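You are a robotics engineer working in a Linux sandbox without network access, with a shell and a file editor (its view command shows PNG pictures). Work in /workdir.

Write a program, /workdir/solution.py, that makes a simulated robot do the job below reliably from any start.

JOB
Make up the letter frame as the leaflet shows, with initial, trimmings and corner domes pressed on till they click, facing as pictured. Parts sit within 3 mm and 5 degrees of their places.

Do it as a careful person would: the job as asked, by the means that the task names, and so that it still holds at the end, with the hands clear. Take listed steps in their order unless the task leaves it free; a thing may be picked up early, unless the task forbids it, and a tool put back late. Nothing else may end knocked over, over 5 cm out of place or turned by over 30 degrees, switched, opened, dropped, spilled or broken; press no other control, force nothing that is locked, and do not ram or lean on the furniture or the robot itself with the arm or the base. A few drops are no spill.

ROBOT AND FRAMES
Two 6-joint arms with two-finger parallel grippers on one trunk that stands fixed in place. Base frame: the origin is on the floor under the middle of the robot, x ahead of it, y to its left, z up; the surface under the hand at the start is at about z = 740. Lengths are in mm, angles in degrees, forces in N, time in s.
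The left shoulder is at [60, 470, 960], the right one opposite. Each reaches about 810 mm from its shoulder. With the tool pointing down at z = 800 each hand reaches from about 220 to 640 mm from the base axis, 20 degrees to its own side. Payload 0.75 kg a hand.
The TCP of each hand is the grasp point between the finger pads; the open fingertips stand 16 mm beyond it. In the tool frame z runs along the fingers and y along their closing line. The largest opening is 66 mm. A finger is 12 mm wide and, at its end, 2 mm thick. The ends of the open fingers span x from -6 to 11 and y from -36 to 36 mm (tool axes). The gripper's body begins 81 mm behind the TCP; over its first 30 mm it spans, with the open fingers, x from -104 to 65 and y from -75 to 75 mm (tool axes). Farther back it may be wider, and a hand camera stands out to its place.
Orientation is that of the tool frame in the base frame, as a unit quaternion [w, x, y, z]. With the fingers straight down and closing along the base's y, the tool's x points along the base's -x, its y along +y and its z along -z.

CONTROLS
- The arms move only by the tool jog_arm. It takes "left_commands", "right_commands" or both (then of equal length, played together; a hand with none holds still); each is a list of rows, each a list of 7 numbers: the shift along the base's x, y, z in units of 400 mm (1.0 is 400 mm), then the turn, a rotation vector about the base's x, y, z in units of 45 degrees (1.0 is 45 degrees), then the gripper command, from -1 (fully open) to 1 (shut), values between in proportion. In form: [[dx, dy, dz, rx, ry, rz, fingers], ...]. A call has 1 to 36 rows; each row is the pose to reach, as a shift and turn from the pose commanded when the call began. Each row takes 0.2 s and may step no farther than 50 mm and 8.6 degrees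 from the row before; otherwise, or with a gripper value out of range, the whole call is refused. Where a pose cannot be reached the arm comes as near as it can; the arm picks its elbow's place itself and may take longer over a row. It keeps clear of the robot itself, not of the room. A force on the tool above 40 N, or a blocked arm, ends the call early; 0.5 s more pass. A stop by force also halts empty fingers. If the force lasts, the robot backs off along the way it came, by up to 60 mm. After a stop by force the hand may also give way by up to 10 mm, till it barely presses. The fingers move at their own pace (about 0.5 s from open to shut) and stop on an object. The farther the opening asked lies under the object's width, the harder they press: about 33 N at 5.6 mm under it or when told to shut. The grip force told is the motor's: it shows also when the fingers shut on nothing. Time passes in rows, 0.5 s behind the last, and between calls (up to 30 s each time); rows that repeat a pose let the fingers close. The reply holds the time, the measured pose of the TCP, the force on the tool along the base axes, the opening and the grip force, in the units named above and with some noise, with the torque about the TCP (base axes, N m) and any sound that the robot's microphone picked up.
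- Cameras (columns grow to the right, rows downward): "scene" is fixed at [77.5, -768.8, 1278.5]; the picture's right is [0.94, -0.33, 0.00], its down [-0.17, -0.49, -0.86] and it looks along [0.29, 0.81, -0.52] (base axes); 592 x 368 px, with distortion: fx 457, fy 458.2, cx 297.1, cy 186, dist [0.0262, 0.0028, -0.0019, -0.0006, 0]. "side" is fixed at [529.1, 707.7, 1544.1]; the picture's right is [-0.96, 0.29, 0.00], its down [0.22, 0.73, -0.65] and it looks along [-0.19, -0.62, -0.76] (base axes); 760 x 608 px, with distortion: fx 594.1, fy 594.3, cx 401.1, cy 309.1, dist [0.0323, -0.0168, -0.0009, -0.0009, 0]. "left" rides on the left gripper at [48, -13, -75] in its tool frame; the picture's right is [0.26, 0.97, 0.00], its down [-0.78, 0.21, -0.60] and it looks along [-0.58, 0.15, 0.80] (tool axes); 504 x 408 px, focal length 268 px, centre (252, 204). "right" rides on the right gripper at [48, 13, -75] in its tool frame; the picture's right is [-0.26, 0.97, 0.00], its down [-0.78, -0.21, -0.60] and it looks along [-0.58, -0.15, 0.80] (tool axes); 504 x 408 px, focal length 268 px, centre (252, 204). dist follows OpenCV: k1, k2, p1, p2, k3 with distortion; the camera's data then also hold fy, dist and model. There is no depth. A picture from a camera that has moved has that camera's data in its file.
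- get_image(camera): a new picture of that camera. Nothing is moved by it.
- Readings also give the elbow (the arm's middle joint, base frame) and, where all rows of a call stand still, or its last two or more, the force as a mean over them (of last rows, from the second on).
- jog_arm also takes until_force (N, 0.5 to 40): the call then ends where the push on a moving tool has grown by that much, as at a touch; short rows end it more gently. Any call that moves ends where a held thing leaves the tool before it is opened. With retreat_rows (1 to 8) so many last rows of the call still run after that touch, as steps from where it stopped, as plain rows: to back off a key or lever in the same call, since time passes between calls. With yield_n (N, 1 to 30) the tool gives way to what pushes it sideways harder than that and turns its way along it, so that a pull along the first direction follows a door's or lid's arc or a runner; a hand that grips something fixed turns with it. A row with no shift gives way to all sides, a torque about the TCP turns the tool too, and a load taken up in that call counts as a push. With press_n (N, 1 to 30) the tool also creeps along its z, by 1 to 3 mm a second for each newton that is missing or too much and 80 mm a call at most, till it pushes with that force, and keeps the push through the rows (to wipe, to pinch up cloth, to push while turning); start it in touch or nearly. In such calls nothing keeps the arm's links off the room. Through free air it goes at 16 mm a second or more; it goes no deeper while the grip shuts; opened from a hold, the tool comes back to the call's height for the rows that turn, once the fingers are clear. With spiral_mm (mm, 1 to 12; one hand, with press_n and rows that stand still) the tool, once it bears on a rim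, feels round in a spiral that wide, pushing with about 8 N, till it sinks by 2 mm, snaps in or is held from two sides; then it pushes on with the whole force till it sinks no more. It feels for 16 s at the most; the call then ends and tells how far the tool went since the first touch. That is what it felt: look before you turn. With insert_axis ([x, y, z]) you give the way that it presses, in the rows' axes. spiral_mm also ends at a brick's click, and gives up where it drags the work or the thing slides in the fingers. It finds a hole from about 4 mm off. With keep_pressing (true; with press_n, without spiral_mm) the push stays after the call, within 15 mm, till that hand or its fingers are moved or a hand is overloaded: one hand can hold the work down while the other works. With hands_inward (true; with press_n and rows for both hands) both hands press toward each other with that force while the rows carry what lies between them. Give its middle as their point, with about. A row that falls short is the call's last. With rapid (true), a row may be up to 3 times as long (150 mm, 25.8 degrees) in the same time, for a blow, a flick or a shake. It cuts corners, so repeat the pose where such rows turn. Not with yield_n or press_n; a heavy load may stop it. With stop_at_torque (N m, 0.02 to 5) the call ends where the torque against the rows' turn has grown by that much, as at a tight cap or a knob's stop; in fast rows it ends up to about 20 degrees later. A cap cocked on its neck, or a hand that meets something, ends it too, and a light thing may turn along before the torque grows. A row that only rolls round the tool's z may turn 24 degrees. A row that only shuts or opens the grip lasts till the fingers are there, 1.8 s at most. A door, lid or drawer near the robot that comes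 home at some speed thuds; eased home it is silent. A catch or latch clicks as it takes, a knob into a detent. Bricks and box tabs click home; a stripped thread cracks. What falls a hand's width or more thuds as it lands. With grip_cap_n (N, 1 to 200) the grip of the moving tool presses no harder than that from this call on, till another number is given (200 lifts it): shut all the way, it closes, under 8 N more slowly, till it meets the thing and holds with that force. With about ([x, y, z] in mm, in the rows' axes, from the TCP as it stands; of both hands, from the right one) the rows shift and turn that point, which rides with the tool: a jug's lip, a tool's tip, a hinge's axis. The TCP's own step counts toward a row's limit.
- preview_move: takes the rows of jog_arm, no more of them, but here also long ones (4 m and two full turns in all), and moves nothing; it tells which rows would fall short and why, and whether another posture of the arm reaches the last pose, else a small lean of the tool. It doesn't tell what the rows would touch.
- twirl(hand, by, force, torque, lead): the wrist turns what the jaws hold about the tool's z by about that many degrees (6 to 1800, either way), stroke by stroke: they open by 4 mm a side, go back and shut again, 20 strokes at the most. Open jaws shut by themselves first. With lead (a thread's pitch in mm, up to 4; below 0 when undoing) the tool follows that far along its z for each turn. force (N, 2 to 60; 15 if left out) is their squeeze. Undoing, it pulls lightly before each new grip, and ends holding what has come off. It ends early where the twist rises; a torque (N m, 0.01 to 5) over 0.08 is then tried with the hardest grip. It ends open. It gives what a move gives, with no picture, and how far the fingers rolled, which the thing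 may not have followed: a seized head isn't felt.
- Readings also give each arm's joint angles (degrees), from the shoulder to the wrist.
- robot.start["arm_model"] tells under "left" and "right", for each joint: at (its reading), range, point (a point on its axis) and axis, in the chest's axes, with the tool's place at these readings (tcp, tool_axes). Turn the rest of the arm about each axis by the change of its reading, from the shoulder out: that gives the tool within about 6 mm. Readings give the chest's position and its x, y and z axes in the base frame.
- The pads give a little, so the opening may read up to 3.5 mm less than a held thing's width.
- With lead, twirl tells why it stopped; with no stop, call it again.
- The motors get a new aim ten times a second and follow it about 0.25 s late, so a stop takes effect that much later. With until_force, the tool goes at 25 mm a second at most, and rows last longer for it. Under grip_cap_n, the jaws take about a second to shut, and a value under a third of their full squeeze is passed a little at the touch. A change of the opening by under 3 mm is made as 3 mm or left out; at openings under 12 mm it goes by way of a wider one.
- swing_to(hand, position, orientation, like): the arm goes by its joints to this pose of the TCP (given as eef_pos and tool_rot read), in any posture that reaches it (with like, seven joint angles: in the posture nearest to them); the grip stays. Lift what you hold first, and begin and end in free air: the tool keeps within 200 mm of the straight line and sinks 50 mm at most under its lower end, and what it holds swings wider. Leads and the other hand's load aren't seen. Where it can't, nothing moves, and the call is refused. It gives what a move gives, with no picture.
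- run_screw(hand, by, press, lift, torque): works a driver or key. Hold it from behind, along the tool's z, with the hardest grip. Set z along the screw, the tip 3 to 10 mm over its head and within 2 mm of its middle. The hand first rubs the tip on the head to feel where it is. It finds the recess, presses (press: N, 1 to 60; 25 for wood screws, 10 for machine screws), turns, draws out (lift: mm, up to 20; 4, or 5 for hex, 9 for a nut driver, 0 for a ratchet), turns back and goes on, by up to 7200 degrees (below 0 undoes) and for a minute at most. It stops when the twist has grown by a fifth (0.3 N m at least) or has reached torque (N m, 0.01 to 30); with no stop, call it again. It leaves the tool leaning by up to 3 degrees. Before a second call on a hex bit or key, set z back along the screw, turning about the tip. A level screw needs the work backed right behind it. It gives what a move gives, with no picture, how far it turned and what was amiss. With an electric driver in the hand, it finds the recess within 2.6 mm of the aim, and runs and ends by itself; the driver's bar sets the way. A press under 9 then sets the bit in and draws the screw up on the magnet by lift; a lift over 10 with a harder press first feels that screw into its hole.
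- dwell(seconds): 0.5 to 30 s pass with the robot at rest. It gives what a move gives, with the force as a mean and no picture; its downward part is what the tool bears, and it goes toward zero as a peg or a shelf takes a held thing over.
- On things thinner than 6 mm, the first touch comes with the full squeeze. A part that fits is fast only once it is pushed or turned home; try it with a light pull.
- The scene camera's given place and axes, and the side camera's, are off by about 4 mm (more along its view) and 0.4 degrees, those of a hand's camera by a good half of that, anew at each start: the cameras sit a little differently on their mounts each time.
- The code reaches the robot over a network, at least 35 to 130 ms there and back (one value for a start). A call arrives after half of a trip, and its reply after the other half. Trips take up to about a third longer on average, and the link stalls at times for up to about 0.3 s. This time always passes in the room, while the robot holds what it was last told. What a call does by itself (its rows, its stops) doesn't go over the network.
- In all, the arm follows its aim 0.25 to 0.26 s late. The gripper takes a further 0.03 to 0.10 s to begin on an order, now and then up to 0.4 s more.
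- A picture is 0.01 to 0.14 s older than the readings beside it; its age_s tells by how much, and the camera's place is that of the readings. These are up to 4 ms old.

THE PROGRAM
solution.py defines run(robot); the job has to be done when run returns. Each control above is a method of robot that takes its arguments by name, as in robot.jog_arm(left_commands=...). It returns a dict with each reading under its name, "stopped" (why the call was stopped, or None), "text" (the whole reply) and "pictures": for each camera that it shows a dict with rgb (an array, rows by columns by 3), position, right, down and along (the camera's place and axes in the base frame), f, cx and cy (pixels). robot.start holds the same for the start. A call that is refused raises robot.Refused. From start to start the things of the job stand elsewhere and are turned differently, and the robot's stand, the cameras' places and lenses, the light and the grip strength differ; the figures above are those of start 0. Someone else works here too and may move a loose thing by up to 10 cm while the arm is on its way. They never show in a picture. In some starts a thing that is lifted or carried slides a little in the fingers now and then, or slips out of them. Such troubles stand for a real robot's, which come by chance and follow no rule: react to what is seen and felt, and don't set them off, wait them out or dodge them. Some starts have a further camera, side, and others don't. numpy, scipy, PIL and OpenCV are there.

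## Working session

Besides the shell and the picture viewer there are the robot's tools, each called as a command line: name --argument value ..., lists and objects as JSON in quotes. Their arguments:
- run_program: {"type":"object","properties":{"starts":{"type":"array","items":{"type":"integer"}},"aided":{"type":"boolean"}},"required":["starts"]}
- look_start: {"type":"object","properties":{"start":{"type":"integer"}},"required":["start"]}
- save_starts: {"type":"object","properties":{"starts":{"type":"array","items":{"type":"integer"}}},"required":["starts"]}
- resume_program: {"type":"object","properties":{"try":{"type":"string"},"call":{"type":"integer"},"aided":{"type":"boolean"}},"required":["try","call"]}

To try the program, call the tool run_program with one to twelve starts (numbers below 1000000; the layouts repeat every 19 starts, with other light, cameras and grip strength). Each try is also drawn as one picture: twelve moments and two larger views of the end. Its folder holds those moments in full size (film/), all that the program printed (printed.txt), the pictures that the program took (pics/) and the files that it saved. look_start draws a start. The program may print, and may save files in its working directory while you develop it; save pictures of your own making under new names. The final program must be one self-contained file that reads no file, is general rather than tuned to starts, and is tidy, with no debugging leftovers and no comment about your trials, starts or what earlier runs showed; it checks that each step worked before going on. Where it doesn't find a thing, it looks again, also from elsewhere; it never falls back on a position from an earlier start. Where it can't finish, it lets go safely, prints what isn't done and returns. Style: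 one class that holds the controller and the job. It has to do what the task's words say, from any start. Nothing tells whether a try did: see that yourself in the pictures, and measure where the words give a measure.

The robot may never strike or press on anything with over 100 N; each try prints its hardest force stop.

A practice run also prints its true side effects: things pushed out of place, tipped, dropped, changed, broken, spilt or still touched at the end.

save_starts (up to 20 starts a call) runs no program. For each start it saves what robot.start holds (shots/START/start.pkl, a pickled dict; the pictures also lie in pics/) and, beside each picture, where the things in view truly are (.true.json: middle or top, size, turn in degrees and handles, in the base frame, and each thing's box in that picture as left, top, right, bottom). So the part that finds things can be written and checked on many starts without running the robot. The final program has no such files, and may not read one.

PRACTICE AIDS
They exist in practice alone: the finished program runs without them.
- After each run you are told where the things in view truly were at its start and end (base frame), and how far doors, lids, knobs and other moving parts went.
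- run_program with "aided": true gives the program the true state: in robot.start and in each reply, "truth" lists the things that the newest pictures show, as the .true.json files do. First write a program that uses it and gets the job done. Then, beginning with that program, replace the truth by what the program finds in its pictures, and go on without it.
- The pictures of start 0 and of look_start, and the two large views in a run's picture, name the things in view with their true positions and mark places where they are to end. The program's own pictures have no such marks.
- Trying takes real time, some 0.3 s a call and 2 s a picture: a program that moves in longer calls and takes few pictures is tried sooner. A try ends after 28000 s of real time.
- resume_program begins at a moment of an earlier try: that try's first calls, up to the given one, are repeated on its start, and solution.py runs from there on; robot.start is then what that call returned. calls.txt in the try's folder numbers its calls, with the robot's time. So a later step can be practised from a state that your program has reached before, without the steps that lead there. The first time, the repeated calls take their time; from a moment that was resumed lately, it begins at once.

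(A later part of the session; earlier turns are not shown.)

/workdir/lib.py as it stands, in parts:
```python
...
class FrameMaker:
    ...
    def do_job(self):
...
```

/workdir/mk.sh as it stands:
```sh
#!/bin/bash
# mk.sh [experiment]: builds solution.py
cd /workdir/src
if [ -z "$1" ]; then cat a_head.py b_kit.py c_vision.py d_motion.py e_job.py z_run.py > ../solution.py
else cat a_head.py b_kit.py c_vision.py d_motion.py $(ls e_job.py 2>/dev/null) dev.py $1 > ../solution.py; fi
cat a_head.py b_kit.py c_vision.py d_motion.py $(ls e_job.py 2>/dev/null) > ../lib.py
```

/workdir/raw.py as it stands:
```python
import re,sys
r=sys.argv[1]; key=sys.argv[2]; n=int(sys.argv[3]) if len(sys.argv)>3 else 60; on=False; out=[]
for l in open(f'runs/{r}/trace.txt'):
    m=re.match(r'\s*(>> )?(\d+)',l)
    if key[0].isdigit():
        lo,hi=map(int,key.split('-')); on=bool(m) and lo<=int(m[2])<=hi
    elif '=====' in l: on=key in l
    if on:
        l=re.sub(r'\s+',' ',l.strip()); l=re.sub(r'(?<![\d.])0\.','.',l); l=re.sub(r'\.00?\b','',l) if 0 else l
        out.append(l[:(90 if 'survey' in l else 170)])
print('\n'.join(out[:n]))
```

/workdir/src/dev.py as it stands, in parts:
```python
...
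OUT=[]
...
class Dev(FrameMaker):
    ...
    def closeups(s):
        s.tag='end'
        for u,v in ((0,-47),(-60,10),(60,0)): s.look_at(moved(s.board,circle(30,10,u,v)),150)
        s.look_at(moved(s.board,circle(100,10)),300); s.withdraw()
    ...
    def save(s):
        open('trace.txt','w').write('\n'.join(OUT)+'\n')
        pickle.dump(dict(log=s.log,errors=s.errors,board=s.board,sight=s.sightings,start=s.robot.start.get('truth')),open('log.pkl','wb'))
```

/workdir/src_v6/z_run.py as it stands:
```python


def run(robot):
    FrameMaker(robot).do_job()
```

resume_program --try "029_start89" --call 1334 --aided true

```text
start 89: the program ran to its end; ended at 2708 s after 172 calls; force stops 0; side effects: none; picture: runs/032_start89/film.png
truly, at the start (base frame, mm): long moulding middle [347.0, 152.0, 746.0], turned -5.0 degrees; short moulding middle [392.0, 212.0, 746.0], turned 5.0 degrees; long moulding middle [398.0, 261.0, 746.0], turned -1.0 degrees; short moulding middle [333.0, 323.0, 746.0], turned -173.0 degrees; mount card middle [291.0, -28.0, 752.0], turned -8.0 degrees; dotted initial middle [297.0, -131.0, 746.0], turned 93.0 degrees; corner dome middle [302.0, -240.0, 751.0], turned -84.0 degrees; corner dome middle [319.0, -413.0, 751.0], turned -84.0 degrees; corner dome middle [368.0, -292.0, 751.0], turned -84.0 degrees; corner dome middle [433.0, -344.0, 751.0], turned -84.0 degrees; large rose middle [427.0, -286.0, 755.0], turned -84.0 degrees; large rose middle [313.0, -356.0, 755.0], turned -14.0 degrees; small rose middle [362.0, -234.0, 753.0], turned -54.0 degrees; small rose middle [498.0, -396.0, 753.0], turned 56.0 degrees; medium rose middle [379.0, -407.0, 754.0], turned -74.0 degrees; leaf sprig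 middle [489.0, -228.0, 753.0], turned -34.0 degrees
truly, at the end (base frame, mm): long moulding middle [516.0, -30.0, 754.0], turned -90.0 degrees; short moulding middle [437.0, 74.0, 754.0], turned 0.0 degrees; long moulding middle [358.0, -29.0, 754.0], turned -90.0 degrees; short moulding middle [437.0, -134.0, 754.0], turned -180.0 degrees; mount card middle [456.0, -29.0, 750.0], turned -90.0 degrees; dotted initial middle [455.0, -30.0, 758.0], turned -90.0 degrees; corner dome middle [303.0, -240.0, 751.0], turned -84.0 degrees; corner dome middle [319.0, -413.0, 751.0], turned -84.0 degrees; corner dome middle [368.0, -292.0, 751.0], turned -84.0 degrees; corner dome middle [433.0, -344.0, 751.0], turned -84.0 degrees; large rose middle [480.0, -97.0, 759.0], turned -89.0 degrees; large rose middle [394.0, 37.0, 759.0], turned -89.0 degrees; small rose middle [445.0, -80.0, 757.0], turned -91.0 degrees; small rose middle [433.0, 22.0, 757.0], turned -91.0 degrees; medium rose middle [418.0, -104.0, 758.0], turned -90.0 degrees; leaf sprig middle [387.0, -98.0, 757.0], turned -90.0 degrees
calls 172 pictures 34 cpu 50
```

```bash
cd /workdir; python3 raw.py 032_start89 0-700 150 | grep -v "push\|^[0-9]* at " | cut -c1-150 | head -30; cat > src/e19.py <<'E'
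def run(robot):
    b=Dev(robot)
    try: b.do_job(); b.closeups()
    except Exception as e: OUT.append(traceback.format_exc()); print('CRASH',str(e)[:100])
    finally: b.save(); print('calls',b.robot.n,'pictures',len(b.log),'cpu',round(time.process_time()))
E
./mk.sh e19.py; python3 mock.py 11 2 .15 | tail -3; cp -r src src_v7
```

```text
8 ===== short moulding [104.0 .0] cpu 0
11 inspect short moulding .33 .29 [289.6 43.4 740.0] 69.29 [-38.4 33.7]
14 inspect short moulding .44 .23 [280.4 46.0 740.0] 69.51 [-9.2 2.6]
22 askew .46 [280.8 48.6 749.4] 97.11 -3.46
22 upright .28
22 inspect short moulding .49 .28 [297.4 77.1 740.0] 69.20 [17.0 31.1]
22 inspect short moulding .51 .34 [283.4 47.5 740.0] 69.79 [3.1 1.5]
22 truth (([516.0 -30.0 754.0] -90.00 0) ([437.0 75.0 754.0] .00 0) ([358.0 -29.0 754.0] -90.00 0))
48 survey True ((short m [286.0 32.0 69.0]) (corner [308.0 -234.0 .0]) (corner [328.0 -408
51 inspect short moulding .48 .16 [291.3 49.2 740.0] 74.09 [5.3 17.2]
58 askew .50 [281.6 48.3 749.7] 89.51 -1.39
58 upright .18
58 truth (([516.0 -30.0 754.0] -90.00 0) ([437.0 75.0 754.0] .00 0) ([358.0 -29.0 754.0] -90.00 0))
58 plan left .00 tilt 90.00 rest ([236.7 61.5 748.3] -89.02)
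63 above left .41 [1.8 3.3]
79 shut 10.80 .58 [.5 -.5 1.0] .27
84 hover .64 [-.0 .1] .03 .05 10.80
92 down -1.82
98 inspect short moulding .74 .74 [238.9 60.0 740.0] 91.36 [2.1 -1.5]
105 askew .66 [239.1 60.1 739.3] .93 -1.03
105 upright .66
105 inspect short moulding .84 .72 [238.7 60.3 740.0] 91.58 [-.1 .3]
105 inspect short moulding .77 .68 [238.8 59.8 740.0] 91.44 [-.1 -.1]
105 truth (([516.0 -30.0 754.0] -90.00 0) ([437.0 75.0 754.0] .00 0) ([358.0 -29.0 754.0] -90.00 0))
105 plan right 7.96 tilt .00 rest (lean .00 False)
110 above right .44 [-.0 -2.1] -.01
119 rise 2.14
127 shut 20.80 .60 [.6 .5 -.1] -.67
133 hover .56 [-.1 .3] .48 -.12 20.80
146 set .00 .00 3.64 0
x
x
The frame is made up.
```

run_program --starts '[73,74,87,113,119,120,117,129,125,118,121,128]' --aided true

```text
start 73: the program ran to its end; ended at 2640 s after 1620 calls; force stops 0; side effects: none; picture: runs/033_start73/film.png
truly, at the start (base frame, mm): long moulding middle [514.0, 143.0, 746.0], turned 15.0 degrees; short moulding middle [462.0, 237.0, 746.0], turned -180.0 degrees; long moulding middle [473.0, 355.0, 746.0], turned 1.0 degrees; short moulding middle [453.0, 307.0, 746.0], turned -4.0 degrees; mount card middle [365.0, -2.0, 752.0], turned 3.0 degrees; dotted initial middle [345.0, -111.0, 746.0], turned 1.0 degrees; corner dome middle [402.0, -293.0, 751.0], turned -80.0 degrees; corner dome middle [431.0, -465.0, 751.0], turned -80.0 degrees; corner dome middle [471.0, -340.0, 751.0], turned -80.0 degrees; corner dome middle [540.0, -388.0, 751.0], turned -80.0 degrees; large rose middle [530.0, -330.0, 755.0], turned -80.0 degrees; large rose middle [421.0, -408.0, 755.0], turned -10.0 degrees; small rose middle [461.0, -283.0, 753.0],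 turned -50.0 degrees; small rose middle [608.0, -435.0, 753.0], turned 60.0 degrees; medium rose middle [490.0, -455.0, 754.0], turned -70.0 degrees; leaf sprig middle [588.0, -268.0, 753.0], turned -30.0 degrees
truly, at the end (base frame, mm): long moulding middle [617.0, -29.0, 754.0], turned -90.0 degrees; short moulding middle [538.0, 74.0, 754.0], turned 0.0 degrees; long moulding middle [459.0, -30.0, 754.0], turned -90.0 degrees; short moulding middle [538.0, -134.0, 754.0], turned -180.0 degrees; mount card middle [556.0, -29.0, 750.0], turned -90.0 degrees; dotted initial middle [556.0, -30.0, 758.0], turned -90.0 degrees; corner dome middle [617.0, 74.0, 767.0], turned -107.0 degrees; corner dome middle [459.0, -134.0, 767.0], turned -179.0 degrees; corner dome middle [617.0, -134.0, 767.0], turned -165.0 degrees; corner dome middle [459.0, 74.0, 767.0], turned -144.0 degrees; large rose middle [581.0, -97.0, 759.0], turned -89.0 degrees; large rose middle [495.0, 37.0, 759.0], turned -90.0 degrees; small rose middle [546.0, -80.0, 757.0], turned -91.0 degrees; small rose middle [534.0, 22.0, 757.0], turned -91.0 degrees; medium rose middle [519.0, -104.0, 758.0], turned -90.0 degrees; leaf sprig middle [488.0, -98.0, 757.0], turned -90.0 degrees
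the right arm was stopped: stopped in row 6 (right hand): the held thing left the tool; the commanded pose is now the measured one
the right arm was stopped: stopped in row 3 (right hand): the held thing left the tool; the commanded pose is now the measured one
The frame is made up.
calls 1620 pictures 225 cpu 122

start 74: the program ran to its end; ended at 2443 s after 1535 calls; force stops 0; side effects: none; picture: runs/033_start74/film.png
truly, at the start (base frame, mm): long moulding middle [440.0, 282.0, 746.0], turned -170.0 degrees; short moulding middle [523.0, 357.0, 746.0], turned -2.0 degrees; long moulding middle [484.0, 443.0, 746.0], turned -2.0 degrees; short moulding middle [494.0, 505.0, 746.0], turned -175.0 degrees; mount card middle [317.0, 139.0, 752.0], turned -22.0 degrees; dotted initial middle [323.0, 29.0, 746.0], turned 100.0 degrees; corner dome middle [301.0, -98.0, 751.0], turned -87.0 degrees; corner dome middle [311.0, -272.0, 751.0], turned -87.0 degrees; corner dome middle [364.0, -153.0, 751.0], turned -87.0 degrees; corner dome middle [428.0, -207.0, 751.0], turned -87.0 degrees; large rose middle [424.0, -149.0, 755.0], turned -87.0 degrees; large rose middle [308.0, -214.0, 755.0], turned -17.0 degrees; small rose middle [361.0, -95.0, 753.0], turned -57.0 degrees; small rose middle [491.0, -261.0, 753.0], turned 53.0 degrees; medium rose middle [371.0, -268.0, 754.0], turned -77.0 degrees; leaf sprig middle [488.0, -93.0, 753.0], turned -37.0 degrees
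truly, at the end (base frame, mm): long moulding middle [567.0, 120.0, 754.0], turned -90.0 degrees; short moulding middle [488.0, 223.0, 754.0], turned 0.0 degrees; long moulding middle [408.0, 120.0, 754.0], turned 90.0 degrees; short moulding middle [488.0, 15.0, 754.0], turned 0.0 degrees; mount card middle [506.0, 119.0, 750.0], turned -90.0 degrees; dotted initial middle [506.0, 119.0, 758.0], turned -90.0 degrees; corner dome middle [567.0, 223.0, 767.0], turned -105.0 degrees; corner dome middle [409.0, 15.0, 767.0], turned 32.0 degrees; corner dome middle [409.0, 223.0, 767.0], turned -142.0 degrees; corner dome middle [567.0, 15.0, 767.0], turned -173.0 degrees; large rose middle [531.0, 52.0, 759.0], turned -91.0 degrees; large rose middle [445.0, 186.0, 759.0], turned -90.0 degrees; small rose middle [496.0, 69.0, 757.0], turned -91.0 degrees; small rose middle [484.0, 171.0, 757.0], turned -91.0 degrees; medium rose middle [469.0, 45.0, 758.0], turned -90.0 degrees; leaf sprig middle [438.0, 51.0, 757.0], turned -90.0 degrees
The frame is made up.
calls 1535 pictures 216 cpu 96

start 87: the program ran to its end; ended at 2815 s after 1819 calls; force stops 0; side effects: none; picture: runs/033_start87/film.png
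truly, at the start (base frame, mm): long moulding middle [590.0, 177.0, 746.0], turned -6.0 degrees; short moulding middle [477.0, 236.0, 746.0], turned 0.0 degrees; long moulding middle [551.0, 316.0, 746.0], turned -5.0 degrees; short moulding middle [576.0, 395.0, 746.0], turned -5.0 degrees; mount card middle [430.0, 58.0, 752.0], turned 6.0 degrees; dotted initial middle [420.0, -83.0, 746.0], turned -45.0 degrees; corner dome middle [479.0, -221.0, 751.0], turned -87.0 degrees; corner dome middle [487.0, -395.0, 751.0], turned -87.0 degrees; corner dome middle [542.0, -276.0, 751.0], turned -87.0 degrees; corner dome middle [604.0, -331.0, 751.0], turned -87.0 degrees; large rose middle [602.0, -273.0, 755.0], turned -87.0 degrees; large rose middle [485.0, -337.0, 755.0], turned -17.0 degrees; small rose middle [539.0, -218.0, 753.0], turned -57.0 degrees; small rose middle [667.0, -387.0, 753.0], turned 53.0 degrees; medium rose middle [547.0, -392.0, 754.0], turned -77.0 degrees; leaf sprig middle [667.0, -219.0, 753.0], turned -37.0 degrees
truly, at the end (base frame, mm): long moulding middle [667.0, 20.0, 754.0], turned -90.0 degrees; short moulding middle [588.0, 123.0, 754.0], turned 0.0 degrees; long moulding middle [508.0, 19.0, 754.0], turned -90.0 degrees; short moulding middle [588.0, -84.0, 754.0], turned -180.0 degrees; mount card middle [606.0, 20.0, 750.0], turned -89.0 degrees; dotted initial middle [605.0, 19.0, 758.0], turned -90.0 degrees; corner dome middle [666.0, 124.0, 767.0], turned 156.0 degrees; corner dome middle [508.0, -84.0, 767.0], turned -1.0 degrees; corner dome middle [666.0, -84.0, 767.0], turned -119.0 degrees; corner dome middle [508.0, 124.0, 767.0], turned -121.0 degrees; large rose middle [630.0, -47.0, 759.0], turned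 -90.0 degrees; large rose middle [544.0, 87.0, 759.0], turned -90.0 degrees; small rose middle [595.0, -30.0, 757.0], turned -90.0 degrees; small rose middle [583.0, 72.0, 757.0], turned -89.0 degrees; medium rose middle [568.0, -54.0, 758.0], turned -90.0 degrees; leaf sprig middle [537.0, -49.0, 757.0], turned -91.0 degrees
The frame is made up.
calls 1819 pictures 236 cpu 101

start 113: the program ran to its end; ended at 3253 s after 2062 calls; force stops 0; side effects: none; picture: runs/033_start113/film.png
truly, at the start (base frame, mm): long moulding middle [490.0, 225.0, 746.0], turned 3.0 degrees; short moulding middle [458.0, 312.0, 746.0], turned -4.0 degrees; long moulding middle [471.0, 489.0, 746.0], turned 179.0 degrees; short moulding middle [534.0, 363.0, 746.0], turned 0.0 degrees; mount card middle [428.0, 123.0, 752.0], turned 6.0 degrees; dotted initial middle [431.0, 5.0, 746.0], turned 153.0 degrees; corner dome middle [412.0, -173.0, 751.0], turned -87.0 degrees; corner dome middle [422.0, -347.0, 751.0], turned -87.0 degrees; corner dome middle [475.0, -228.0, 751.0], turned -87.0 degrees; corner dome middle [539.0, -282.0, 751.0], turned -87.0 degrees; large rose middle [535.0, -224.0, 755.0], turned -87.0 degrees; large rose middle [419.0, -289.0, 755.0], turned -17.0 degrees; small rose middle [472.0, -170.0, 753.0], turned -57.0 degrees; small rose middle [602.0, -336.0, 753.0], turned 53.0 degrees; medium rose middle [482.0, -343.0, 754.0], turned -77.0 degrees; leaf sprig middle [600.0, -169.0, 753.0], turned -37.0 degrees
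truly, at the end (base frame, mm): long moulding middle [667.0, 71.0, 754.0], turned -90.0 degrees; short moulding middle [588.0, 175.0, 754.0], turned 180.0 degrees; long moulding middle [508.0, 71.0, 754.0], turned -90.0 degrees; short moulding middle [587.0, -33.0, 754.0], turned -180.0 degrees; mount card middle [606.0, 71.0, 750.0], turned -90.0 degrees; dotted initial middle [606.0, 70.0, 758.0], turned -90.0 degrees; corner dome middle [666.0, 175.0, 767.0], turned -173.0 degrees; corner dome middle [422.0, -347.0, 751.0], turned -87.0 degrees; corner dome middle [508.0, 175.0, 767.0], turned 121.0 degrees; corner dome middle [509.0, -33.0, 767.0], turned -152.0 degrees; large rose middle [631.0, 4.0, 759.0], turned -90.0 degrees; large rose middle [544.0, 138.0, 759.0], turned -90.0 degrees; small rose middle [596.0, 21.0, 757.0], turned -91.0 degrees; small rose middle [583.0, 123.0, 757.0], turned -91.0 degrees; medium rose middle [569.0, -3.0, 758.0], turned -90.0 degrees; leaf sprig middle [538.0, 2.0, 757.0], turned -90.0 degrees
FAILED corner dome the corner dome is on its peg but would not click
Not done: corner dome
calls 2062 pictures 279 cpu 115

start 119: the program ran to its end; ended at 3069 s after 1723 calls; force stops 0; side effects: none; picture: runs/033_start119/film.png
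truly, at the start (base frame, mm): long moulding middle [564.0, 99.0, 746.0], turned 0.0 degrees; short moulding middle [456.0, 152.0, 746.0], turned -4.0 degrees; long moulding middle [492.0, 214.0, 746.0], turned -4.0 degrees; short moulding middle [670.0, 285.0, 746.0], turned 165.0 degrees; mount card middle [360.0, 10.0, 752.0], turned -17.0 degrees; dotted initial middle [334.0, -106.0, 746.0], turned 108.0 degrees; corner dome middle [397.0, -356.0, 751.0], turned -71.0 degrees; corner dome middle [453.0, -520.0, 751.0], turned -71.0 degrees; corner dome middle [473.0, -391.0, 751.0], turned -71.0 degrees; corner dome middle [548.0, -426.0, 751.0], turned -71.0 degrees; large rose middle [529.0, -372.0, 755.0], turned -71.0 degrees; large rose middle [435.0, -465.0, 755.0], turned -1.0 degrees; small rose middle [454.0, -336.0, 753.0], turned -41.0 degrees; small rose middle [624.0, -462.0, 753.0], turned 69.0 degrees; medium rose middle [510.0, -501.0, 754.0], turned -61.0 degrees; leaf sprig middle [576.0, -301.0, 753.0], turned -21.0 degrees
truly, at the end (base frame, mm): long moulding middle [617.0, -80.0, 754.0], turned -90.0 degrees; short moulding middle [538.0, 23.0, 754.0], turned 0.0 degrees; long moulding middle [459.0, -80.0, 754.0], turned -90.0 degrees; short moulding middle [538.0, -184.0, 754.0], turned 0.0 degrees; mount card middle [556.0, -80.0, 750.0], turned -90.0 degrees; dotted initial middle [556.0, -81.0, 758.0], turned -90.0 degrees; corner dome middle [459.0, 23.0, 767.0], turned -129.0 degrees; corner dome middle [459.0, -185.0, 767.0], turned -172.0 degrees; corner dome middle [617.0, 24.0, 767.0], turned 172.0 degrees; corner dome middle [617.0, -184.0, 767.0], turned -168.0 degrees; large rose middle [581.0, -147.0, 759.0], turned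 -90.0 degrees; large rose middle [495.0, -14.0, 759.0], turned -90.0 degrees; small rose middle [546.0, -131.0, 757.0], turned -90.0 degrees; small rose middle [534.0, -29.0, 757.0], turned -90.0 degrees; medium rose middle [519.0, -155.0, 758.0], turned -90.0 degrees; leaf sprig middle [488.0, -149.0, 757.0], turned -90.0 degrees
FAILED yellow bead the yellow bead would not go on
Not done: yellow bead
calls 1723 pictures 288 cpu 160

start 120: the program ran to its end; ended at 2717 s after 1703 calls; force stops 0; side effects: none; picture: runs/033_start120/film.png
truly, at the start (base frame, mm): long moulding middle [378.0, 239.0, 746.0], turned -8.0 degrees; short moulding middle [325.0, 302.0, 746.0], turned 0.0 degrees; long moulding middle [370.0, 368.0, 746.0], turned 0.0 degrees; short moulding middle [370.0, 451.0, 746.0], turned -171.0 degrees; mount card middle [240.0, 144.0, 752.0], turned 9.0 degrees; dotted initial middle [247.0, -26.0, 746.0], turned 167.0 degrees; corner dome middle [354.0, -166.0, 751.0], turned -87.0 degrees; corner dome middle [365.0, -340.0, 751.0], turned -87.0 degrees; corner dome middle [418.0, -221.0, 751.0], turned -87.0 degrees; corner dome middle [481.0, -275.0, 751.0], turned -87.0 degrees; large rose middle [478.0, -217.0, 755.0], turned -87.0 degrees; large rose middle [361.0, -282.0, 755.0], turned -17.0 degrees; small rose middle [414.0, -163.0, 753.0], turned -57.0 degrees; small rose middle [545.0, -329.0, 753.0], turned 53.0 degrees; medium rose middle [425.0, -336.0, 754.0], turned -77.0 degrees; leaf sprig middle [542.0, -161.0, 753.0], turned -37.0 degrees
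truly, at the end (base frame, mm): long moulding middle [517.0, 70.0, 754.0], turned 90.0 degrees; short moulding middle [438.0, 174.0, 754.0], turned 0.0 degrees; long moulding middle [358.0, 70.0, 754.0], turned -90.0 degrees; short moulding middle [438.0, -34.0, 754.0], turned 0.0 degrees; mount card middle [456.0, 69.0, 750.0], turned -89.0 degrees; dotted initial middle [456.0, 69.0, 758.0], turned -90.0 degrees; corner dome middle [517.0, 174.0, 767.0], turned -2.0 degrees; corner dome middle [359.0, -34.0, 767.0], turned -172.0 degrees; corner dome middle [517.0, -34.0, 767.0], turned -173.0 degrees; corner dome middle [359.0, 174.0, 767.0], turned -112.0 degrees; large rose middle [481.0, 3.0, 759.0], turned -90.0 degrees; large rose middle [395.0, 137.0, 759.0], turned -91.0 degrees; small rose middle [446.0, 20.0, 757.0], turned -91.0 degrees; small rose middle [434.0, 122.0, 757.0], turned -89.0 degrees; medium rose middle [419.0, -4.0, 758.0], turned -90.0 degrees; leaf sprig middle [388.0, 1.0, 757.0], turned -90.0 degrees
The frame is made up.
calls 1703 pictures 228 cpu 103

start 117: the program ran to its end; ended at 2528 s after 1549 calls; force stops 0; side effects: none; picture: runs/033_start117/film.png
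truly, at the start (base frame, mm): long moulding middle [349.0, 239.0, 746.0], turned 171.0 degrees; short moulding middle [436.0, 297.0, 746.0], turned 1.0 degrees; long moulding middle [376.0, 361.0, 746.0], turned 1.0 degrees; short moulding middle [317.0, 425.0, 746.0], turned -5.0 degrees; mount card middle [253.0, 106.0, 752.0], turned -28.0 degrees; dotted initial middle [241.0, -18.0, 746.0], turned 146.0 degrees; corner dome middle [287.0, -124.0, 751.0], turned -89.0 degrees; corner dome middle [291.0, -298.0, 751.0], turned -89.0 degrees; corner dome middle [348.0, -181.0, 751.0], turned -89.0 degrees; corner dome middle [409.0, -238.0, 751.0], turned -89.0 degrees; large rose middle [408.0, -180.0, 755.0], turned -89.0 degrees; large rose middle [289.0, -240.0, 755.0], turned -19.0 degrees; small rose middle [347.0, -123.0, 753.0], turned -59.0 degrees; small rose middle [470.0, -294.0, 753.0], turned 51.0 degrees; medium rose middle [351.0, -297.0, 754.0], turned -79.0 degrees; leaf sprig middle [474.0, -126.0, 753.0], turned -39.0 degrees
truly, at the end (base frame, mm): long moulding middle [517.0, 70.0, 754.0], turned -90.0 degrees; short moulding middle [438.0, 174.0, 754.0], turned 0.0 degrees; long moulding middle [359.0, 71.0, 754.0], turned -90.0 degrees; short moulding middle [439.0, -34.0, 754.0], turned -180.0 degrees; mount card middle [457.0, 70.0, 750.0], turned -90.0 degrees; dotted initial middle [456.0, 70.0, 758.0], turned -90.0 degrees; corner dome middle [517.0, 174.0, 767.0], turned -90.0 degrees; corner dome middle [359.0, -34.0, 767.0], turned -175.0 degrees; corner dome middle [517.0, -34.0, 767.0], turned -164.0 degrees; corner dome middle [359.0, 174.0, 767.0], turned 5.0 degrees; large rose middle [481.0, 3.0, 759.0], turned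 -89.0 degrees; large rose middle [395.0, 137.0, 759.0], turned -90.0 degrees; small rose middle [446.0, 20.0, 757.0], turned -91.0 degrees; small rose middle [434.0, 122.0, 757.0], turned -91.0 degrees; medium rose middle [419.0, -4.0, 758.0], turned -89.0 degrees; leaf sprig middle [388.0, 1.0, 757.0], turned -89.0 degrees
The frame is made up.
calls 1549 pictures 214 cpu 98

start 129: the program ran to its end; ended at 2910 s after 1847 calls; force stops 0; side effects: none; picture: runs/033_start129/film.png
truly, at the start (base frame, mm): long moulding middle [533.0, 185.0, 746.0], turned 12.0 degrees; short moulding middle [468.0, 260.0, 746.0], turned -5.0 degrees; long moulding middle [400.0, 317.0, 746.0], turned 5.0 degrees; short moulding middle [630.0, 382.0, 746.0], turned -173.0 degrees; mount card middle [351.0, 89.0, 752.0], turned -21.0 degrees; dotted initial middle [340.0, -17.0, 746.0], turned -99.0 degrees; corner dome middle [419.0, -202.0, 751.0], turned -87.0 degrees; corner dome middle [428.0, -376.0, 751.0], turned -87.0 degrees; corner dome middle [482.0, -257.0, 751.0], turned -87.0 degrees; corner dome middle [545.0, -312.0, 751.0], turned -87.0 degrees; large rose middle [542.0, -254.0, 755.0], turned -87.0 degrees; large rose middle [425.0, -318.0, 755.0], turned -17.0 degrees; small rose middle [479.0, -199.0, 753.0], turned -57.0 degrees; small rose middle [607.0, -367.0, 753.0], turned 53.0 degrees; medium rose middle [488.0, -373.0, 754.0], turned -77.0 degrees; leaf sprig middle [606.0, -199.0, 753.0], turned -37.0 degrees
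truly, at the end (base frame, mm): long moulding middle [617.0, 19.0, 754.0], turned 90.0 degrees; short moulding middle [539.0, 124.0, 754.0], turned 0.0 degrees; long moulding middle [400.0, 317.0, 746.0], turned 5.0 degrees; short moulding middle [538.0, -84.0, 754.0], turned 0.0 degrees; mount card middle [557.0, 20.0, 750.0], turned -90.0 degrees; dotted initial middle [556.0, 19.0, 758.0], turned -90.0 degrees; corner dome middle [617.0, 124.0, 767.0], turned 152.0 degrees; corner dome middle [459.0, -84.0, 767.0], turned 171.0 degrees; corner dome middle [617.0, -84.0, 767.0], turned -177.0 degrees; corner dome middle [459.0, 124.0, 767.0], turned -120.0 degrees; large rose middle [581.0, -47.0, 759.0], turned -89.0 degrees; large rose middle [495.0, 87.0, 759.0], turned -88.0 degrees; small rose middle [546.0, -30.0, 757.0], turned -90.0 degrees; small rose middle [534.0, 72.0, 757.0], turned -90.0 degrees; medium rose middle [519.0, -54.0, 758.0], turned -91.0 degrees; leaf sprig middle [488.0, -49.0, 757.0], turned -90.0 degrees
FAILED long moulding no grip brings the long moulding to its place
FAILED long moulding no grip brings the long moulding to its place
Not done: long moulding, long moulding
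calls 1847 pictures 255 cpu 135

start 125: the program ran to its end; ended at 3658 s after 2248 calls; force stops 0; side effects: none; picture: runs/033_start125/film.png
truly, at the start (base frame, mm): long moulding middle [591.0, 177.0, 746.0], turned -6.0 degrees; short moulding middle [477.0, 236.0, 746.0], turned -1.0 degrees; long moulding middle [551.0, 315.0, 746.0], turned -5.0 degrees; short moulding middle [576.0, 395.0, 746.0], turned -5.0 degrees; mount card middle [430.0, 58.0, 752.0], turned 6.0 degrees; dotted initial middle [420.0, -83.0, 746.0], turned -45.0 degrees; corner dome middle [479.0, -221.0, 751.0], turned -87.0 degrees; corner dome middle [487.0, -395.0, 751.0], turned -87.0 degrees; corner dome middle [542.0, -276.0, 751.0], turned -87.0 degrees; corner dome middle [604.0, -332.0, 751.0], turned -87.0 degrees; large rose middle [602.0, -274.0, 755.0], turned -87.0 degrees; large rose middle [484.0, -337.0, 755.0], turned -17.0 degrees; small rose middle [539.0, -218.0, 753.0], turned -57.0 degrees; small rose middle [667.0, -387.0, 753.0], turned 53.0 degrees; medium rose middle [547.0, -392.0, 754.0], turned -77.0 degrees; leaf sprig middle [667.0, -219.0, 753.0], turned -37.0 degrees
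truly, at the end (base frame, mm): long moulding middle [667.0, 20.0, 754.0], turned -90.0 degrees; short moulding middle [588.0, 124.0, 754.0], turned 0.0 degrees; long moulding middle [509.0, 20.0, 754.0], turned -90.0 degrees; short moulding middle [588.0, -84.0, 754.0], turned -180.0 degrees; mount card middle [606.0, 20.0, 750.0], turned -90.0 degrees; dotted initial middle [606.0, 19.0, 758.0], turned -90.0 degrees; corner dome middle [667.0, 124.0, 767.0], turned -139.0 degrees; corner dome middle [508.0, -84.0, 767.0], turned 15.0 degrees; corner dome middle [666.0, -84.0, 767.0], turned -26.0 degrees; corner dome middle [509.0, 124.0, 767.0], turned -94.0 degrees; large rose middle [630.0, -47.0, 759.0], turned -90.0 degrees; large rose middle [545.0, 87.0, 759.0], turned -89.0 degrees; small rose middle [595.0, -30.0, 757.0], turned -89.0 degrees; small rose middle [584.0, 72.0, 757.0], turned -91.0 degrees; medium rose middle [568.0, -54.0, 758.0], turned -90.0 degrees; leaf sprig middle [537.0, -49.0, 757.0], turned -91.0 degrees
The frame is made up.
calls 2248 pictures 291 cpu 124

start 118: the program ran to its end; ended at 2856 s after 1775 calls; force stops 0; side effects: none; picture: runs/033_start118/film.png
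truly, at the start (base frame, mm): long moulding middle [472.0, 252.0, 746.0], turned 6.0 degrees; short moulding middle [514.0, 314.0, 746.0], turned -1.0 degrees; long moulding middle [406.0, 362.0, 746.0], turned 5.0 degrees; short moulding middle [660.0, 416.0, 746.0], turned 163.0 degrees; mount card middle [358.0, 123.0, 752.0], turned -25.0 degrees; dotted initial middle [356.0, -26.0, 746.0], turned -117.0 degrees; corner dome middle [358.0, -184.0, 751.0], turned -76.0 degrees; corner dome middle [402.0, -352.0, 751.0], turned -76.0 degrees; corner dome middle [431.0, -225.0, 751.0], turned -76.0 degrees; corner dome middle [504.0, -266.0, 751.0], turned -76.0 degrees; large rose middle [489.0, -210.0, 755.0], turned -76.0 degrees; large rose middle [387.0, -296.0, 755.0], turned -6.0 degrees; small rose middle [417.0, -169.0, 753.0], turned -46.0 degrees; small rose middle [576.0, -307.0, 753.0], turned 64.0 degrees; medium rose middle [460.0, -337.0, 754.0], turned -66.0 degrees; leaf sprig middle [541.0, -143.0, 753.0], turned -26.0 degrees
truly, at the end (base frame, mm): long moulding middle [617.0, 70.0, 754.0], turned -90.0 degrees; short moulding middle [537.0, 174.0, 754.0], turned 0.0 degrees; long moulding middle [458.0, 70.0, 754.0], turned 90.0 degrees; short moulding middle [538.0, -34.0, 754.0], turned 0.0 degrees; mount card middle [556.0, 70.0, 750.0], turned -89.0 degrees; dotted initial middle [354.0, -84.0, 746.0], turned -112.0 degrees; corner dome middle [459.0, 174.0, 767.0], turned 88.0 degrees; corner dome middle [459.0, -34.0, 767.0], turned 25.0 degrees; corner dome middle [617.0, 174.0, 767.0], turned -87.0 degrees; corner dome middle [617.0, -34.0, 767.0], turned -156.0 degrees; large rose middle [581.0, 3.0, 759.0], turned -89.0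 degrees; large rose middle [495.0, 137.0, 759.0], turned -90.0 degrees; small rose middle [546.0, 20.0, 757.0], turned -90.0 degrees; small rose middle [534.0, 122.0, 757.0], turned -89.0 degrees; medium rose middle [519.0, -4.0, 758.0], turned -90.0 degrees; leaf sprig middle [488.0, 1.0, 757.0], turned -90.0 degrees
FAILED card no grip brings the card to its place
FAILED initial no grip brings the initial to its place
Not done: card, initial
calls 1775 pictures 238 cpu 102

start 121: the program ran to its end; ended at 2723 s after 1757 calls; force stops 0; side effects: none; picture: runs/033_start121/film.png
truly, at the start (base frame, mm): long moulding middle [487.0, 263.0, 746.0], turned -3.0 degrees; short moulding middle [443.0, 308.0, 746.0], turned 1.0 degrees; long moulding middle [427.0, 371.0, 746.0], turned -12.0 degrees; short moulding middle [411.0, 447.0, 746.0], turned 9.0 degrees; mount card middle [312.0, 135.0, 752.0], turned -20.0 degrees; dotted initial middle [320.0, 4.0, 746.0], turned 151.0 degrees; corner dome middle [376.0, -172.0, 751.0], turned -96.0 degrees; corner dome middle [357.0, -345.0, 751.0], turned -96.0 degrees; corner dome middle [430.0, -237.0, 751.0], turned -96.0 degrees; corner dome middle [483.0, -301.0, 751.0], turned -96.0 degrees; large rose middle [489.0, -243.0, 755.0], turned -96.0 degrees; large rose middle [363.0, -287.0, 755.0], turned -26.0 degrees; small rose middle [436.0, -179.0, 753.0], turned -66.0 degrees; small rose middle [536.0, -365.0, 753.0], turned 44.0 degrees; medium rose middle [416.0, -352.0, 754.0], turned -86.0 degrees; leaf sprig middle [562.0, -200.0, 753.0], turned -46.0 degrees
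truly, at the end (base frame, mm): long moulding middle [568.0, 71.0, 754.0], turned -90.0 degrees; short moulding middle [489.0, 174.0, 754.0], turned 0.0 degrees; long moulding middle [409.0, 71.0, 754.0], turned 90.0 degrees; short moulding middle [489.0, -33.0, 754.0], turned 180.0 degrees; mount card middle [507.0, 71.0, 750.0], turned -90.0 degrees; dotted initial middle [507.0, 70.0, 758.0], turned -90.0 degrees; corner dome middle [568.0, 174.0, 767.0], turned -98.0 degrees; corner dome middle [410.0, -34.0, 767.0], turned -4.0 degrees; corner dome middle [568.0, -34.0, 767.0], turned 173.0 degrees; corner dome middle [410.0, 174.0, 767.0], turned 81.0 degrees; large rose middle [532.0, 3.0, 759.0], turned -91.0 degrees; large rose middle [446.0, 137.0, 759.0], turned -89.0 degrees; small rose middle [497.0, 20.0, 757.0], turned -91.0 degrees; small rose middle [485.0, 122.0, 757.0], turned -91.0 degrees; medium rose middle [470.0, -4.0, 758.0], turned -90.0 degrees; leaf sprig middle [438.0, 2.0, 757.0], turned -91.0 degrees
The frame is made up.
calls 1757 pictures 229 cpu 98

start 128: the program ran to its end; ended at 2717 s after 1759 calls; force stops 0; side effects: none; picture: runs/033_start128/film.png
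truly, at the start (base frame, mm): long moulding middle [550.0, 198.0, 746.0], turned -174.0 degrees; short moulding middle [473.0, 252.0, 746.0], turned 4.0 degrees; long moulding middle [430.0, 303.0, 746.0], turned 1.0 degrees; short moulding middle [510.0, 343.0, 746.0], turned 0.0 degrees; mount card middle [361.0, 96.0, 752.0], turned 25.0 degrees; dotted initial middle [383.0, -43.0, 746.0], turned -8.0 degrees; corner dome middle [412.0, -188.0, 751.0], turned -90.0 degrees; corner dome middle [411.0, -362.0, 751.0], turned -90.0 degrees; corner dome middle [472.0, -246.0, 751.0], turned -90.0 degrees; corner dome middle [531.0, -305.0, 751.0], turned -90.0 degrees; large rose middle [532.0, -247.0, 755.0], turned -90.0 degrees; large rose middle [411.0, -304.0, 755.0], turned -20.0 degrees; small rose middle [472.0, -188.0, 753.0], turned -60.0 degrees; small rose middle [591.0, -363.0, 753.0], turned 50.0 degrees; medium rose middle [471.0, -362.0, 754.0], turned -80.0 degrees; leaf sprig middle [600.0, -195.0, 753.0], turned -40.0 degrees
truly, at the end (base frame, mm): long moulding middle [617.0, 20.0, 754.0], turned 90.0 degrees; short moulding middle [538.0, 124.0, 754.0], turned 0.0 degrees; long moulding middle [459.0, 20.0, 754.0], turned 90.0 degrees; short moulding middle [538.0, -84.0, 754.0], turned 180.0 degrees; mount card middle [557.0, 20.0, 750.0], turned -89.0 degrees; dotted initial middle [556.0, 20.0, 758.0], turned -90.0 degrees; corner dome middle [617.0, 124.0, 767.0], turned 144.0 degrees; corner dome middle [459.0, -84.0, 767.0], turned 177.0 degrees; corner dome middle [617.0, -84.0, 767.0], turned 175.0 degrees; corner dome middle [459.0, 124.0, 767.0], turned -121.0 degrees; large rose middle [581.0, -47.0, 759.0], turned -89.0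 degrees; large rose middle [495.0, 87.0, 759.0], turned -90.0 degrees; small rose middle [546.0, -30.0, 757.0], turned -89.0 degrees; small rose middle [534.0, 72.0, 757.0], turned -89.0 degrees; medium rose middle [519.0, -54.0, 758.0], turned -89.0 degrees; leaf sprig middle [488.0, -49.0, 757.0], turned -90.0 degrees
The frame is made up.
calls 1759 pictures 236 cpu 102
```

```bash
cd /workdir; python3 raw.py 033_start118 card 60 | grep -v "push\|^[0-9]* at " | cut -c1-170; python3 raw.py 033_start118 initial 30 | grep -v "push\|^[0-9]* at " | cut -c1-170; echo; python3 raw.py 033_start129 "long moulding" 70 | grep -v "push\|^[0-9]* at " | cut -c1-170
```

```text
132 ===== card [.0 18.0] cpu 38
136 inspect card .86 .85 [354.0 119.5 740.0] -25.07 [-2.0 1.5]
143 askew .66 [354.8 119.1 750.0] .15 -.07
143 upright .66
143 inspect card .77 .79 [357.6 120.4 750.0] 154.69 [2.8 1.3]
143 inspect card .40 .89 [354.8 117.6 750.0] -25.27 [.0 -1.5]
143 truth ()
143 plan left 1.03 tilt 25.00 rest (lean .00 False)
148 above left .61 [.3 .4] .21
157 rise -1.05
173 shut 57.40 .85 [.3 1.0 .9] -1.02
177 hover .80 [-.1 .1] .04 -.09 57.40
192 set .00 .00 2.20 0
200 bedded .72 [2.3 2.0 9.9 2.8 2.0 9.8] 12.92
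222 pressed left .95 .86 [-1.0 .0] (0 0) -.83 0
231 bedded .70 [2.3 1.3 10.1 2.9 1.3 10.0] 12.80
245 pressed left .93 .86 [-.5 .3] (0 0) -1.18 0
254 bedded .70 [2.1 1.1 10.0 2.8 1.1 10.0] 13.07
271 pressed left .92 .86 [-.1 -.0] (0 0) -.88 0
280 bedded .71 [2.1 1.0 9.8 2.9 1.0 9.8] 12.82
283 inspect card .90 .60 [553.9 61.9 747.6] -87.97 [-.2 .4]
290 askew .74 [553.7 61.6 754.5] 13.01 .41
290 upright .50
290 truth (([557.0 68.0 756.0] -88.00 13))
290 plan left 102.29 tilt 45.00 rest ([334.4 50.6 740.0] -90.73)
290 FAILED no grip brings the card to its place
290 ===== initial [.0 18.0] cpu 48
294 inspect initial .66 .89 [351.0 -29.9 740.0] -117.70 [1.0 2.1]
294 plan left 102.99 tilt 25.00 rest (lean .00 False)
294 FAILED no grip brings the initial to its place

1237 ===== long moulding [.0 79.0] cpu 87
1241 inspect long moulding .79 .78 [529.0 192.9 740.0] 12.86 [7.0 4.9]
1241 plan left 15.58 tilt .00 rest ([333.6 7.1 740.0] 45.65)
1244 above left .63 [-1.2 -1.9] -.02
1252 rise -.40
1259 shut 20.80 .67 [-.4 -.2 1.3] .03
1263 hover .60 [.0 -.1] -.06 .04 20.80
1271 down -2.68
1276 inspect long moulding .83 .65 [331.7 5.5 740.0] 46.05 [-1.9 -1.6]
1276 plan left 11.58 tilt 30.00 rest (lean 8.00 False)
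1280 above left .66 [.4 1.1] -.90
1288 rise -.54
1296 shut 20.80 .72 [.2 -.3 .2] -.10
1300 hover .69 [-.0 -.1] .04 .05 20.80
1310 set .00 .00 .99 11
1319 bedded .51 [-4.1 -6.9 -7.7 -4.1 -4.6 -4.4] 1.45
1323 inspect long moulding .77 .71 [613.3 23.4 747.9] 90.75 [-5.1 2.4]
1331 askew .43 [615.5 23.7 746.2] .74 -1.92
1331 upright .42
1331 inspect long moulding .84 .72 [614.5 24.3 747.9] 90.36 [1.2 .9]
1331 inspect long moulding .70 .65 [613.0 25.1 747.9] 90.32 [-.3 1.7]
1331 truth (([618.0 19.0 754.0] 90.00 0))
1331 plan left 144.55 tilt 45.00 rest (lean 8.00 False)
1331 FAILED no grip brings the long moulding to its place
1331 ===== long moulding [.0 -79.0] cpu 106
1334 inspect long moulding .78 .69 [613.2 23.5 747.9] 90.80 [-1.2 -.8]
1342 askew .48 [616.3 24.6 745.2] .91 -3.34
1342 upright .47
1342 inspect long moulding .84 .73 [614.5 24.4 747.9] 90.32 [1.2 .9]
1342 inspect long moulding .71 .65 [612.5 25.1 747.9] 90.22 [-.7 1.6]
1342 truth (([618.0 19.0 754.0] 90.00 0))
1342 plan left 138.06 tilt 50.00 rest (lean .00 False)
1342 FAILED no grip brings the long moulding to its place
```

```bash
cd /workdir; python3 raw.py 033_start119 yellow 60 | grep -v "push\|^[0-9]* at " | cut -c1-170; echo; grep -n "FAILED" runs/033_start113/trace.txt; python3 st.py '033_*' | cut -c1-400
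```

```text
268 ===== yellow bead [-30.0 -47.0] cpu 52
271 inspect yellow bead .28 .04 [683.5 -458.7 740.0] 19.70 [17.5 -16.7]
276 inspect yellow bead .23 .14 [674.8 -479.6 740.0] 110.16 [-8.6 -20.9]
279 inspect yellow bead .13 -.42 [682.4 -454.7 740.0] 19.61 [7.5 24.9]
286 askew .18 [678.5 -455.0 733.8] 33.32 -10.91
286 upright .16
286 inspect yellow bead .13 -.07 [674.6 -470.2 740.0] -160.42 [-7.8 -15.5]
286 inspect yellow bead .24 .05 [630.2 -369.1 744.0] 18.18 [-52.1 85.6]
286 truth ()
312 survey True ((yellow [654.0 -412.0 .0]) (white b [518.0 -314.0 .0]) (blue be [422.0 -4
316 inspect yellow bead .22 -.25 [671.2 -423.5 740.0] 16.92 [17.2 -11.5]
319 inspect yellow bead .24 -.26 [673.9 -429.3 740.0] 18.79 [2.7 -5.7]
327 askew .18 [676.6 -427.2 759.2] 127.07 6.04
327 upright .14
327 inspect yellow bead .24 -.20 [667.1 -439.5 740.0] 18.11 [-6.9 -10.2]
327 inspect yellow bead .23 -.08 [618.8 -326.1 744.0] 19.17 [-55.2 103.1]
327 truth ()
353 survey True ((yellow [666.0 -450.0 .0]) (white b [516.0 -314.0 .0]) (blue be [420.0 -4
356 inspect yellow bead .22 .02 [676.9 -438.6 740.0] 19.45 [10.9 11.4]
364 askew .24 [669.9 -440.3 753.8] 54.99 6.73
364 upright .15
364 inspect yellow bead .23 -.09 [670.5 -448.2 740.0] 18.57 [-6.4 -9.6]
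364 inspect yellow bead .18 -.05 [629.7 -349.2 744.0] 20.84 [-47.2 89.4]
364 truth ()
392 survey True ((yellow [660.0 -426.0 .0]) (white b [518.0 -312.0 .0]) (blue be [422.0 -4
397 inspect yellow bead .24 -.03 [670.3 -420.3 740.0] 19.34 [10.3 5.7]
405 askew .20 [665.2 -422.1 750.1] 42.10 4.32
405 upright .18
405 inspect yellow bead .20 -.08 [664.9 -440.0 740.0] -160.31 [-5.4 -19.7]
405 inspect yellow bead .22 -.25 [607.7 -307.1 744.0] -160.36 [-62.6 113.2]
405 truth ()
431 survey True ((yellow [670.0 -452.0 .0]) (white b [518.0 -314.0 .0]) (blue be [422.0 -4
435 inspect yellow bead .25 -.13 [684.1 -458.5 740.0] 17.89 [14.1 -6.5]
442 askew .19 [687.0 -458.6 742.4] 53.16 -4.57
442 upright .17
442 inspect yellow bead .06 -.06 [679.5 -454.0 740.0] 14.00 [-4.6 4.5]
442 inspect yellow bead .21 -.11 [639.9 -396.5 744.0] 19.19 [-44.2 62.0]
442 truth ()
468 survey True ((yellow [664.0 -448.0 .0]) (white b [518.0 -314.0 .0]) (blue be [420.0 -4
471 inspect yellow bead .23 -.34 [677.1 -439.2 740.0] 19.87 [13.1 8.8]
479 askew .22 [670.2 -441.1 754.0] 55.25 6.89
479 upright .15
479 inspect yellow bead .23 -.10 [669.4 -445.0 740.0] 17.69 [-7.7 -5.8]
479 inspect yellow bead .22 .03 [629.7 -348.6 744.0] 19.76 [-47.4 90.6]
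479 truth ()
507 survey True ((yellow [362.0 12.0 .0]) (white b [518.0 -312.0 .0]) (blue be [422.0 -406
511 inspect yellow bead .25 .09 [358.0 8.8 740.0] -18.84 [-4.0 -3.2]
519 askew .34 [354.7 7.9 743.8] 53.57 -3.17
519 upright .18
519 inspect yellow bead .09 .12 [357.4 -.2 740.0] 71.44 [-.6 -9.0]
519 inspect yellow bead .20 -.17 [360.1 -14.0 740.0] 71.77 [2.0 -22.8]
519 truth ()
545 survey True ((yellow [662.0 -434.0 .0]) (white b [518.0 -314.0 .0]) (blue be [422.0 -4
545 FAILED the yellow bead would not go on

434:1813 FAILED the corner dome is on its peg but would not click
card 18 picks, 6 to rest: 118@25:ppp 118@45:Xa 121@10:2
initial 14 picks, 0 to rest: 113@35:p 117@30:2pu 118@25:Xa 119@25:2 120@55:Xs 121@10:p 125@45:pu 128@35:pu 129@35:pu 73@45:Xr 73@45:p 74@0:p 87@45:pu
bead 39 picks, 4 to rest: 117@15:2 118@35:2 118@30:ptt 119@10:2 120@30:3p 121@35:2pt 121@30:2 125@30:t 128@20:2 73@15:2
large rose 31 picks, 7 to rest: 113@50:u 118@40:2pu 119@25:u 120@20:t 125@45:2tuu 128@45:u 129@35:2 129@40:u 74@45:u
small rose 38 picks, 13 to rest: 120@0:0D
medium rose 17 picks, 4 to rest: 125@30:Xa 73@10:2
butterfly 24 picks, 11 to rest: 113@30:u 119@35:uu 125@35:u 128@25:u 129@30:9D 129@20:u 73@30:u 87@35:u
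sprig 24 picks, 9 to rest: 125@40:Xs 125@40:9D 125@40:uuu 128@35:0D 128@40:u 74@40:uu
moulding 62 picks, 12 to rest: 113@5:2 117@0:2 119@40:2 125@20:2 125@15:2 128@5:2 129@45:Xa 129@50:Xa 129@10:2 129@25:2 73@15:Xa 74@0:2 87@20:2 87@35:2
dome 62 picks, 13 to rest: 113@55:ppppp 117@40:2 117@5:p 118@35:pu 119@0:2 120@40:2p 120@40:p 121@45:pp 121@0:p 125@40:Xa 125@40:p 128@25:p 128@30:2 128@40:pu 129@25:p 129@30:p 74@35:p 74@10:2 87@5:2
```

```bash
cd /workdir; python3 raw.py 033_start113 1640-1900 70 | grep -v "^[0-9]* at " | cut -c1-190
```

```text
1643 push -1.4/6 -1.3/8 .1/3 side [-.2 .9]
1644 felt 1.39 .89 [-.6 -.4]
1646 hover .63 [.4 .1] -1.84 .00 14.80
1661 push -2.2/6 -2.6/8 -3.2/7 -5.7/5 -5.9/6 -5.9/5 -6.0/6 -6.9/7 -6.9/8 -7.0/6 -6.3/5 side [-.1 -.1]
1661 set .00 .00 .49 12
1665 placed .65 [.5 3.1 .0] -.00
1694 push -.3/9 -.9/15 -.6/11 -.9/12 -21.0/5 -10.8/4 side [6.7 -5.6]
1694 pressed right 14.95 .80 [1.0 .5] (0 0) -20.34 12
1698 placed .76 [-.7 1.5 1.5] .00
1722 push -1.8/6 -1.8/9 -1.7/8 -2.7/11 -10.0/4 -16.1/5 -15.0/4 -14.5/2 -16.4/6 -16.2/4 -16.7/8 -16.5/4 -9.8/4 side [-5.6 9.4]
1722 pressed right 14.95 .83 [.7 .9] (1.70 0) -14.31 12
1726 placed .76 [1.1 1.0 1.5] -.00
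1752 push -1.0/8 -1.2/8 -2.8/11 -15.3/9 -15.0/8 -15.2/9 -15.1/4 -15.3/6 -15.4/7 -15.3/7 -14.0/5 side [4.3 -6.7]
1752 pressed right 14.95 .82 [1.6 -.4] (-1.70 0) -14.47 12
1756 placed .78 [-.9 .6 1.5] .00
1784 push -5.0/8 -5.1/12 -5.4/8 -5.6/14 -14.6/10 -14.6/8 -14.4/5 -14.8/10 -14.8/8 -12.5/5 side [-4.8 6.0]
1784 pressed right 14.95 .74 [.7 1.6] (.50 1.70) -14.53 12
1788 placed .79 [.4 1.8 1.5] -.00
1809 push -.6/8 -14.5/3 -12.5/5 -12.8/6 -13.2/2 -14.9/8 -13.0/1 -15.0/4 -15.1/8 -15.0/4 -6.1/6 side [3.6 -2.6]
1809 pressed right 14.95 .80 [1.3 .3] (.50 -1.70) -14.40 12
1813 placed .80 [-1.0 .5 1.5] -.00
1813 FAILED the corner dome is on its peg but would not click
1813 ===== corner dome [-104.0 -79.0] cpu 108
1816 inspect corner dome .70 .48 [690.5 -7.9 740.0] -20.04 [24.7 25.0]
1822 inspect corner dome .02 .00 [690.5 -7.9 740.0] -20.04 [.0 .0]
1831 askew .00 [690.5 -7.9 740.0] .00 .00
1831 upright .00
1831 inspect corner dome .02 .00 [690.5 -7.9 740.0] -20.04 [.0 .0]
1831 inspect corner dome .02 .00 [690.5 -7.9 740.0] -20.04 [.0 .0]
1831 truth (([666.0 175.0 767.0] -173.00 0) ([666.0 -33.0 768.0] -109.00 0))
1861 survey True ((corner [420.0 -344.0 .0]) (corner [678.0 -30.0 .0]) (corner [536.0 -280
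1864 inspect corner dome .56 .36 [685.2 -20.2 740.0] -7.15 [7.2 9.8]
1871 askew .82 [665.3 -32.4 761.9] .65 21.76
1871 upright .24
1871 truth (([666.0 175.0 767.0] -173.00 0) ([666.0 -33.0 768.0] -109.00 0))
1871 plan right 21.53 tilt 55.00 rest ([386.8 -4.3 740.0] -89.93)
1874 above right .84 [-.6 -.5]
1890 shut 14.80 .74 [.8 -.2 .1] .00
1895 hover .69 [.2 .1] -1.46 -.00 14.80
```

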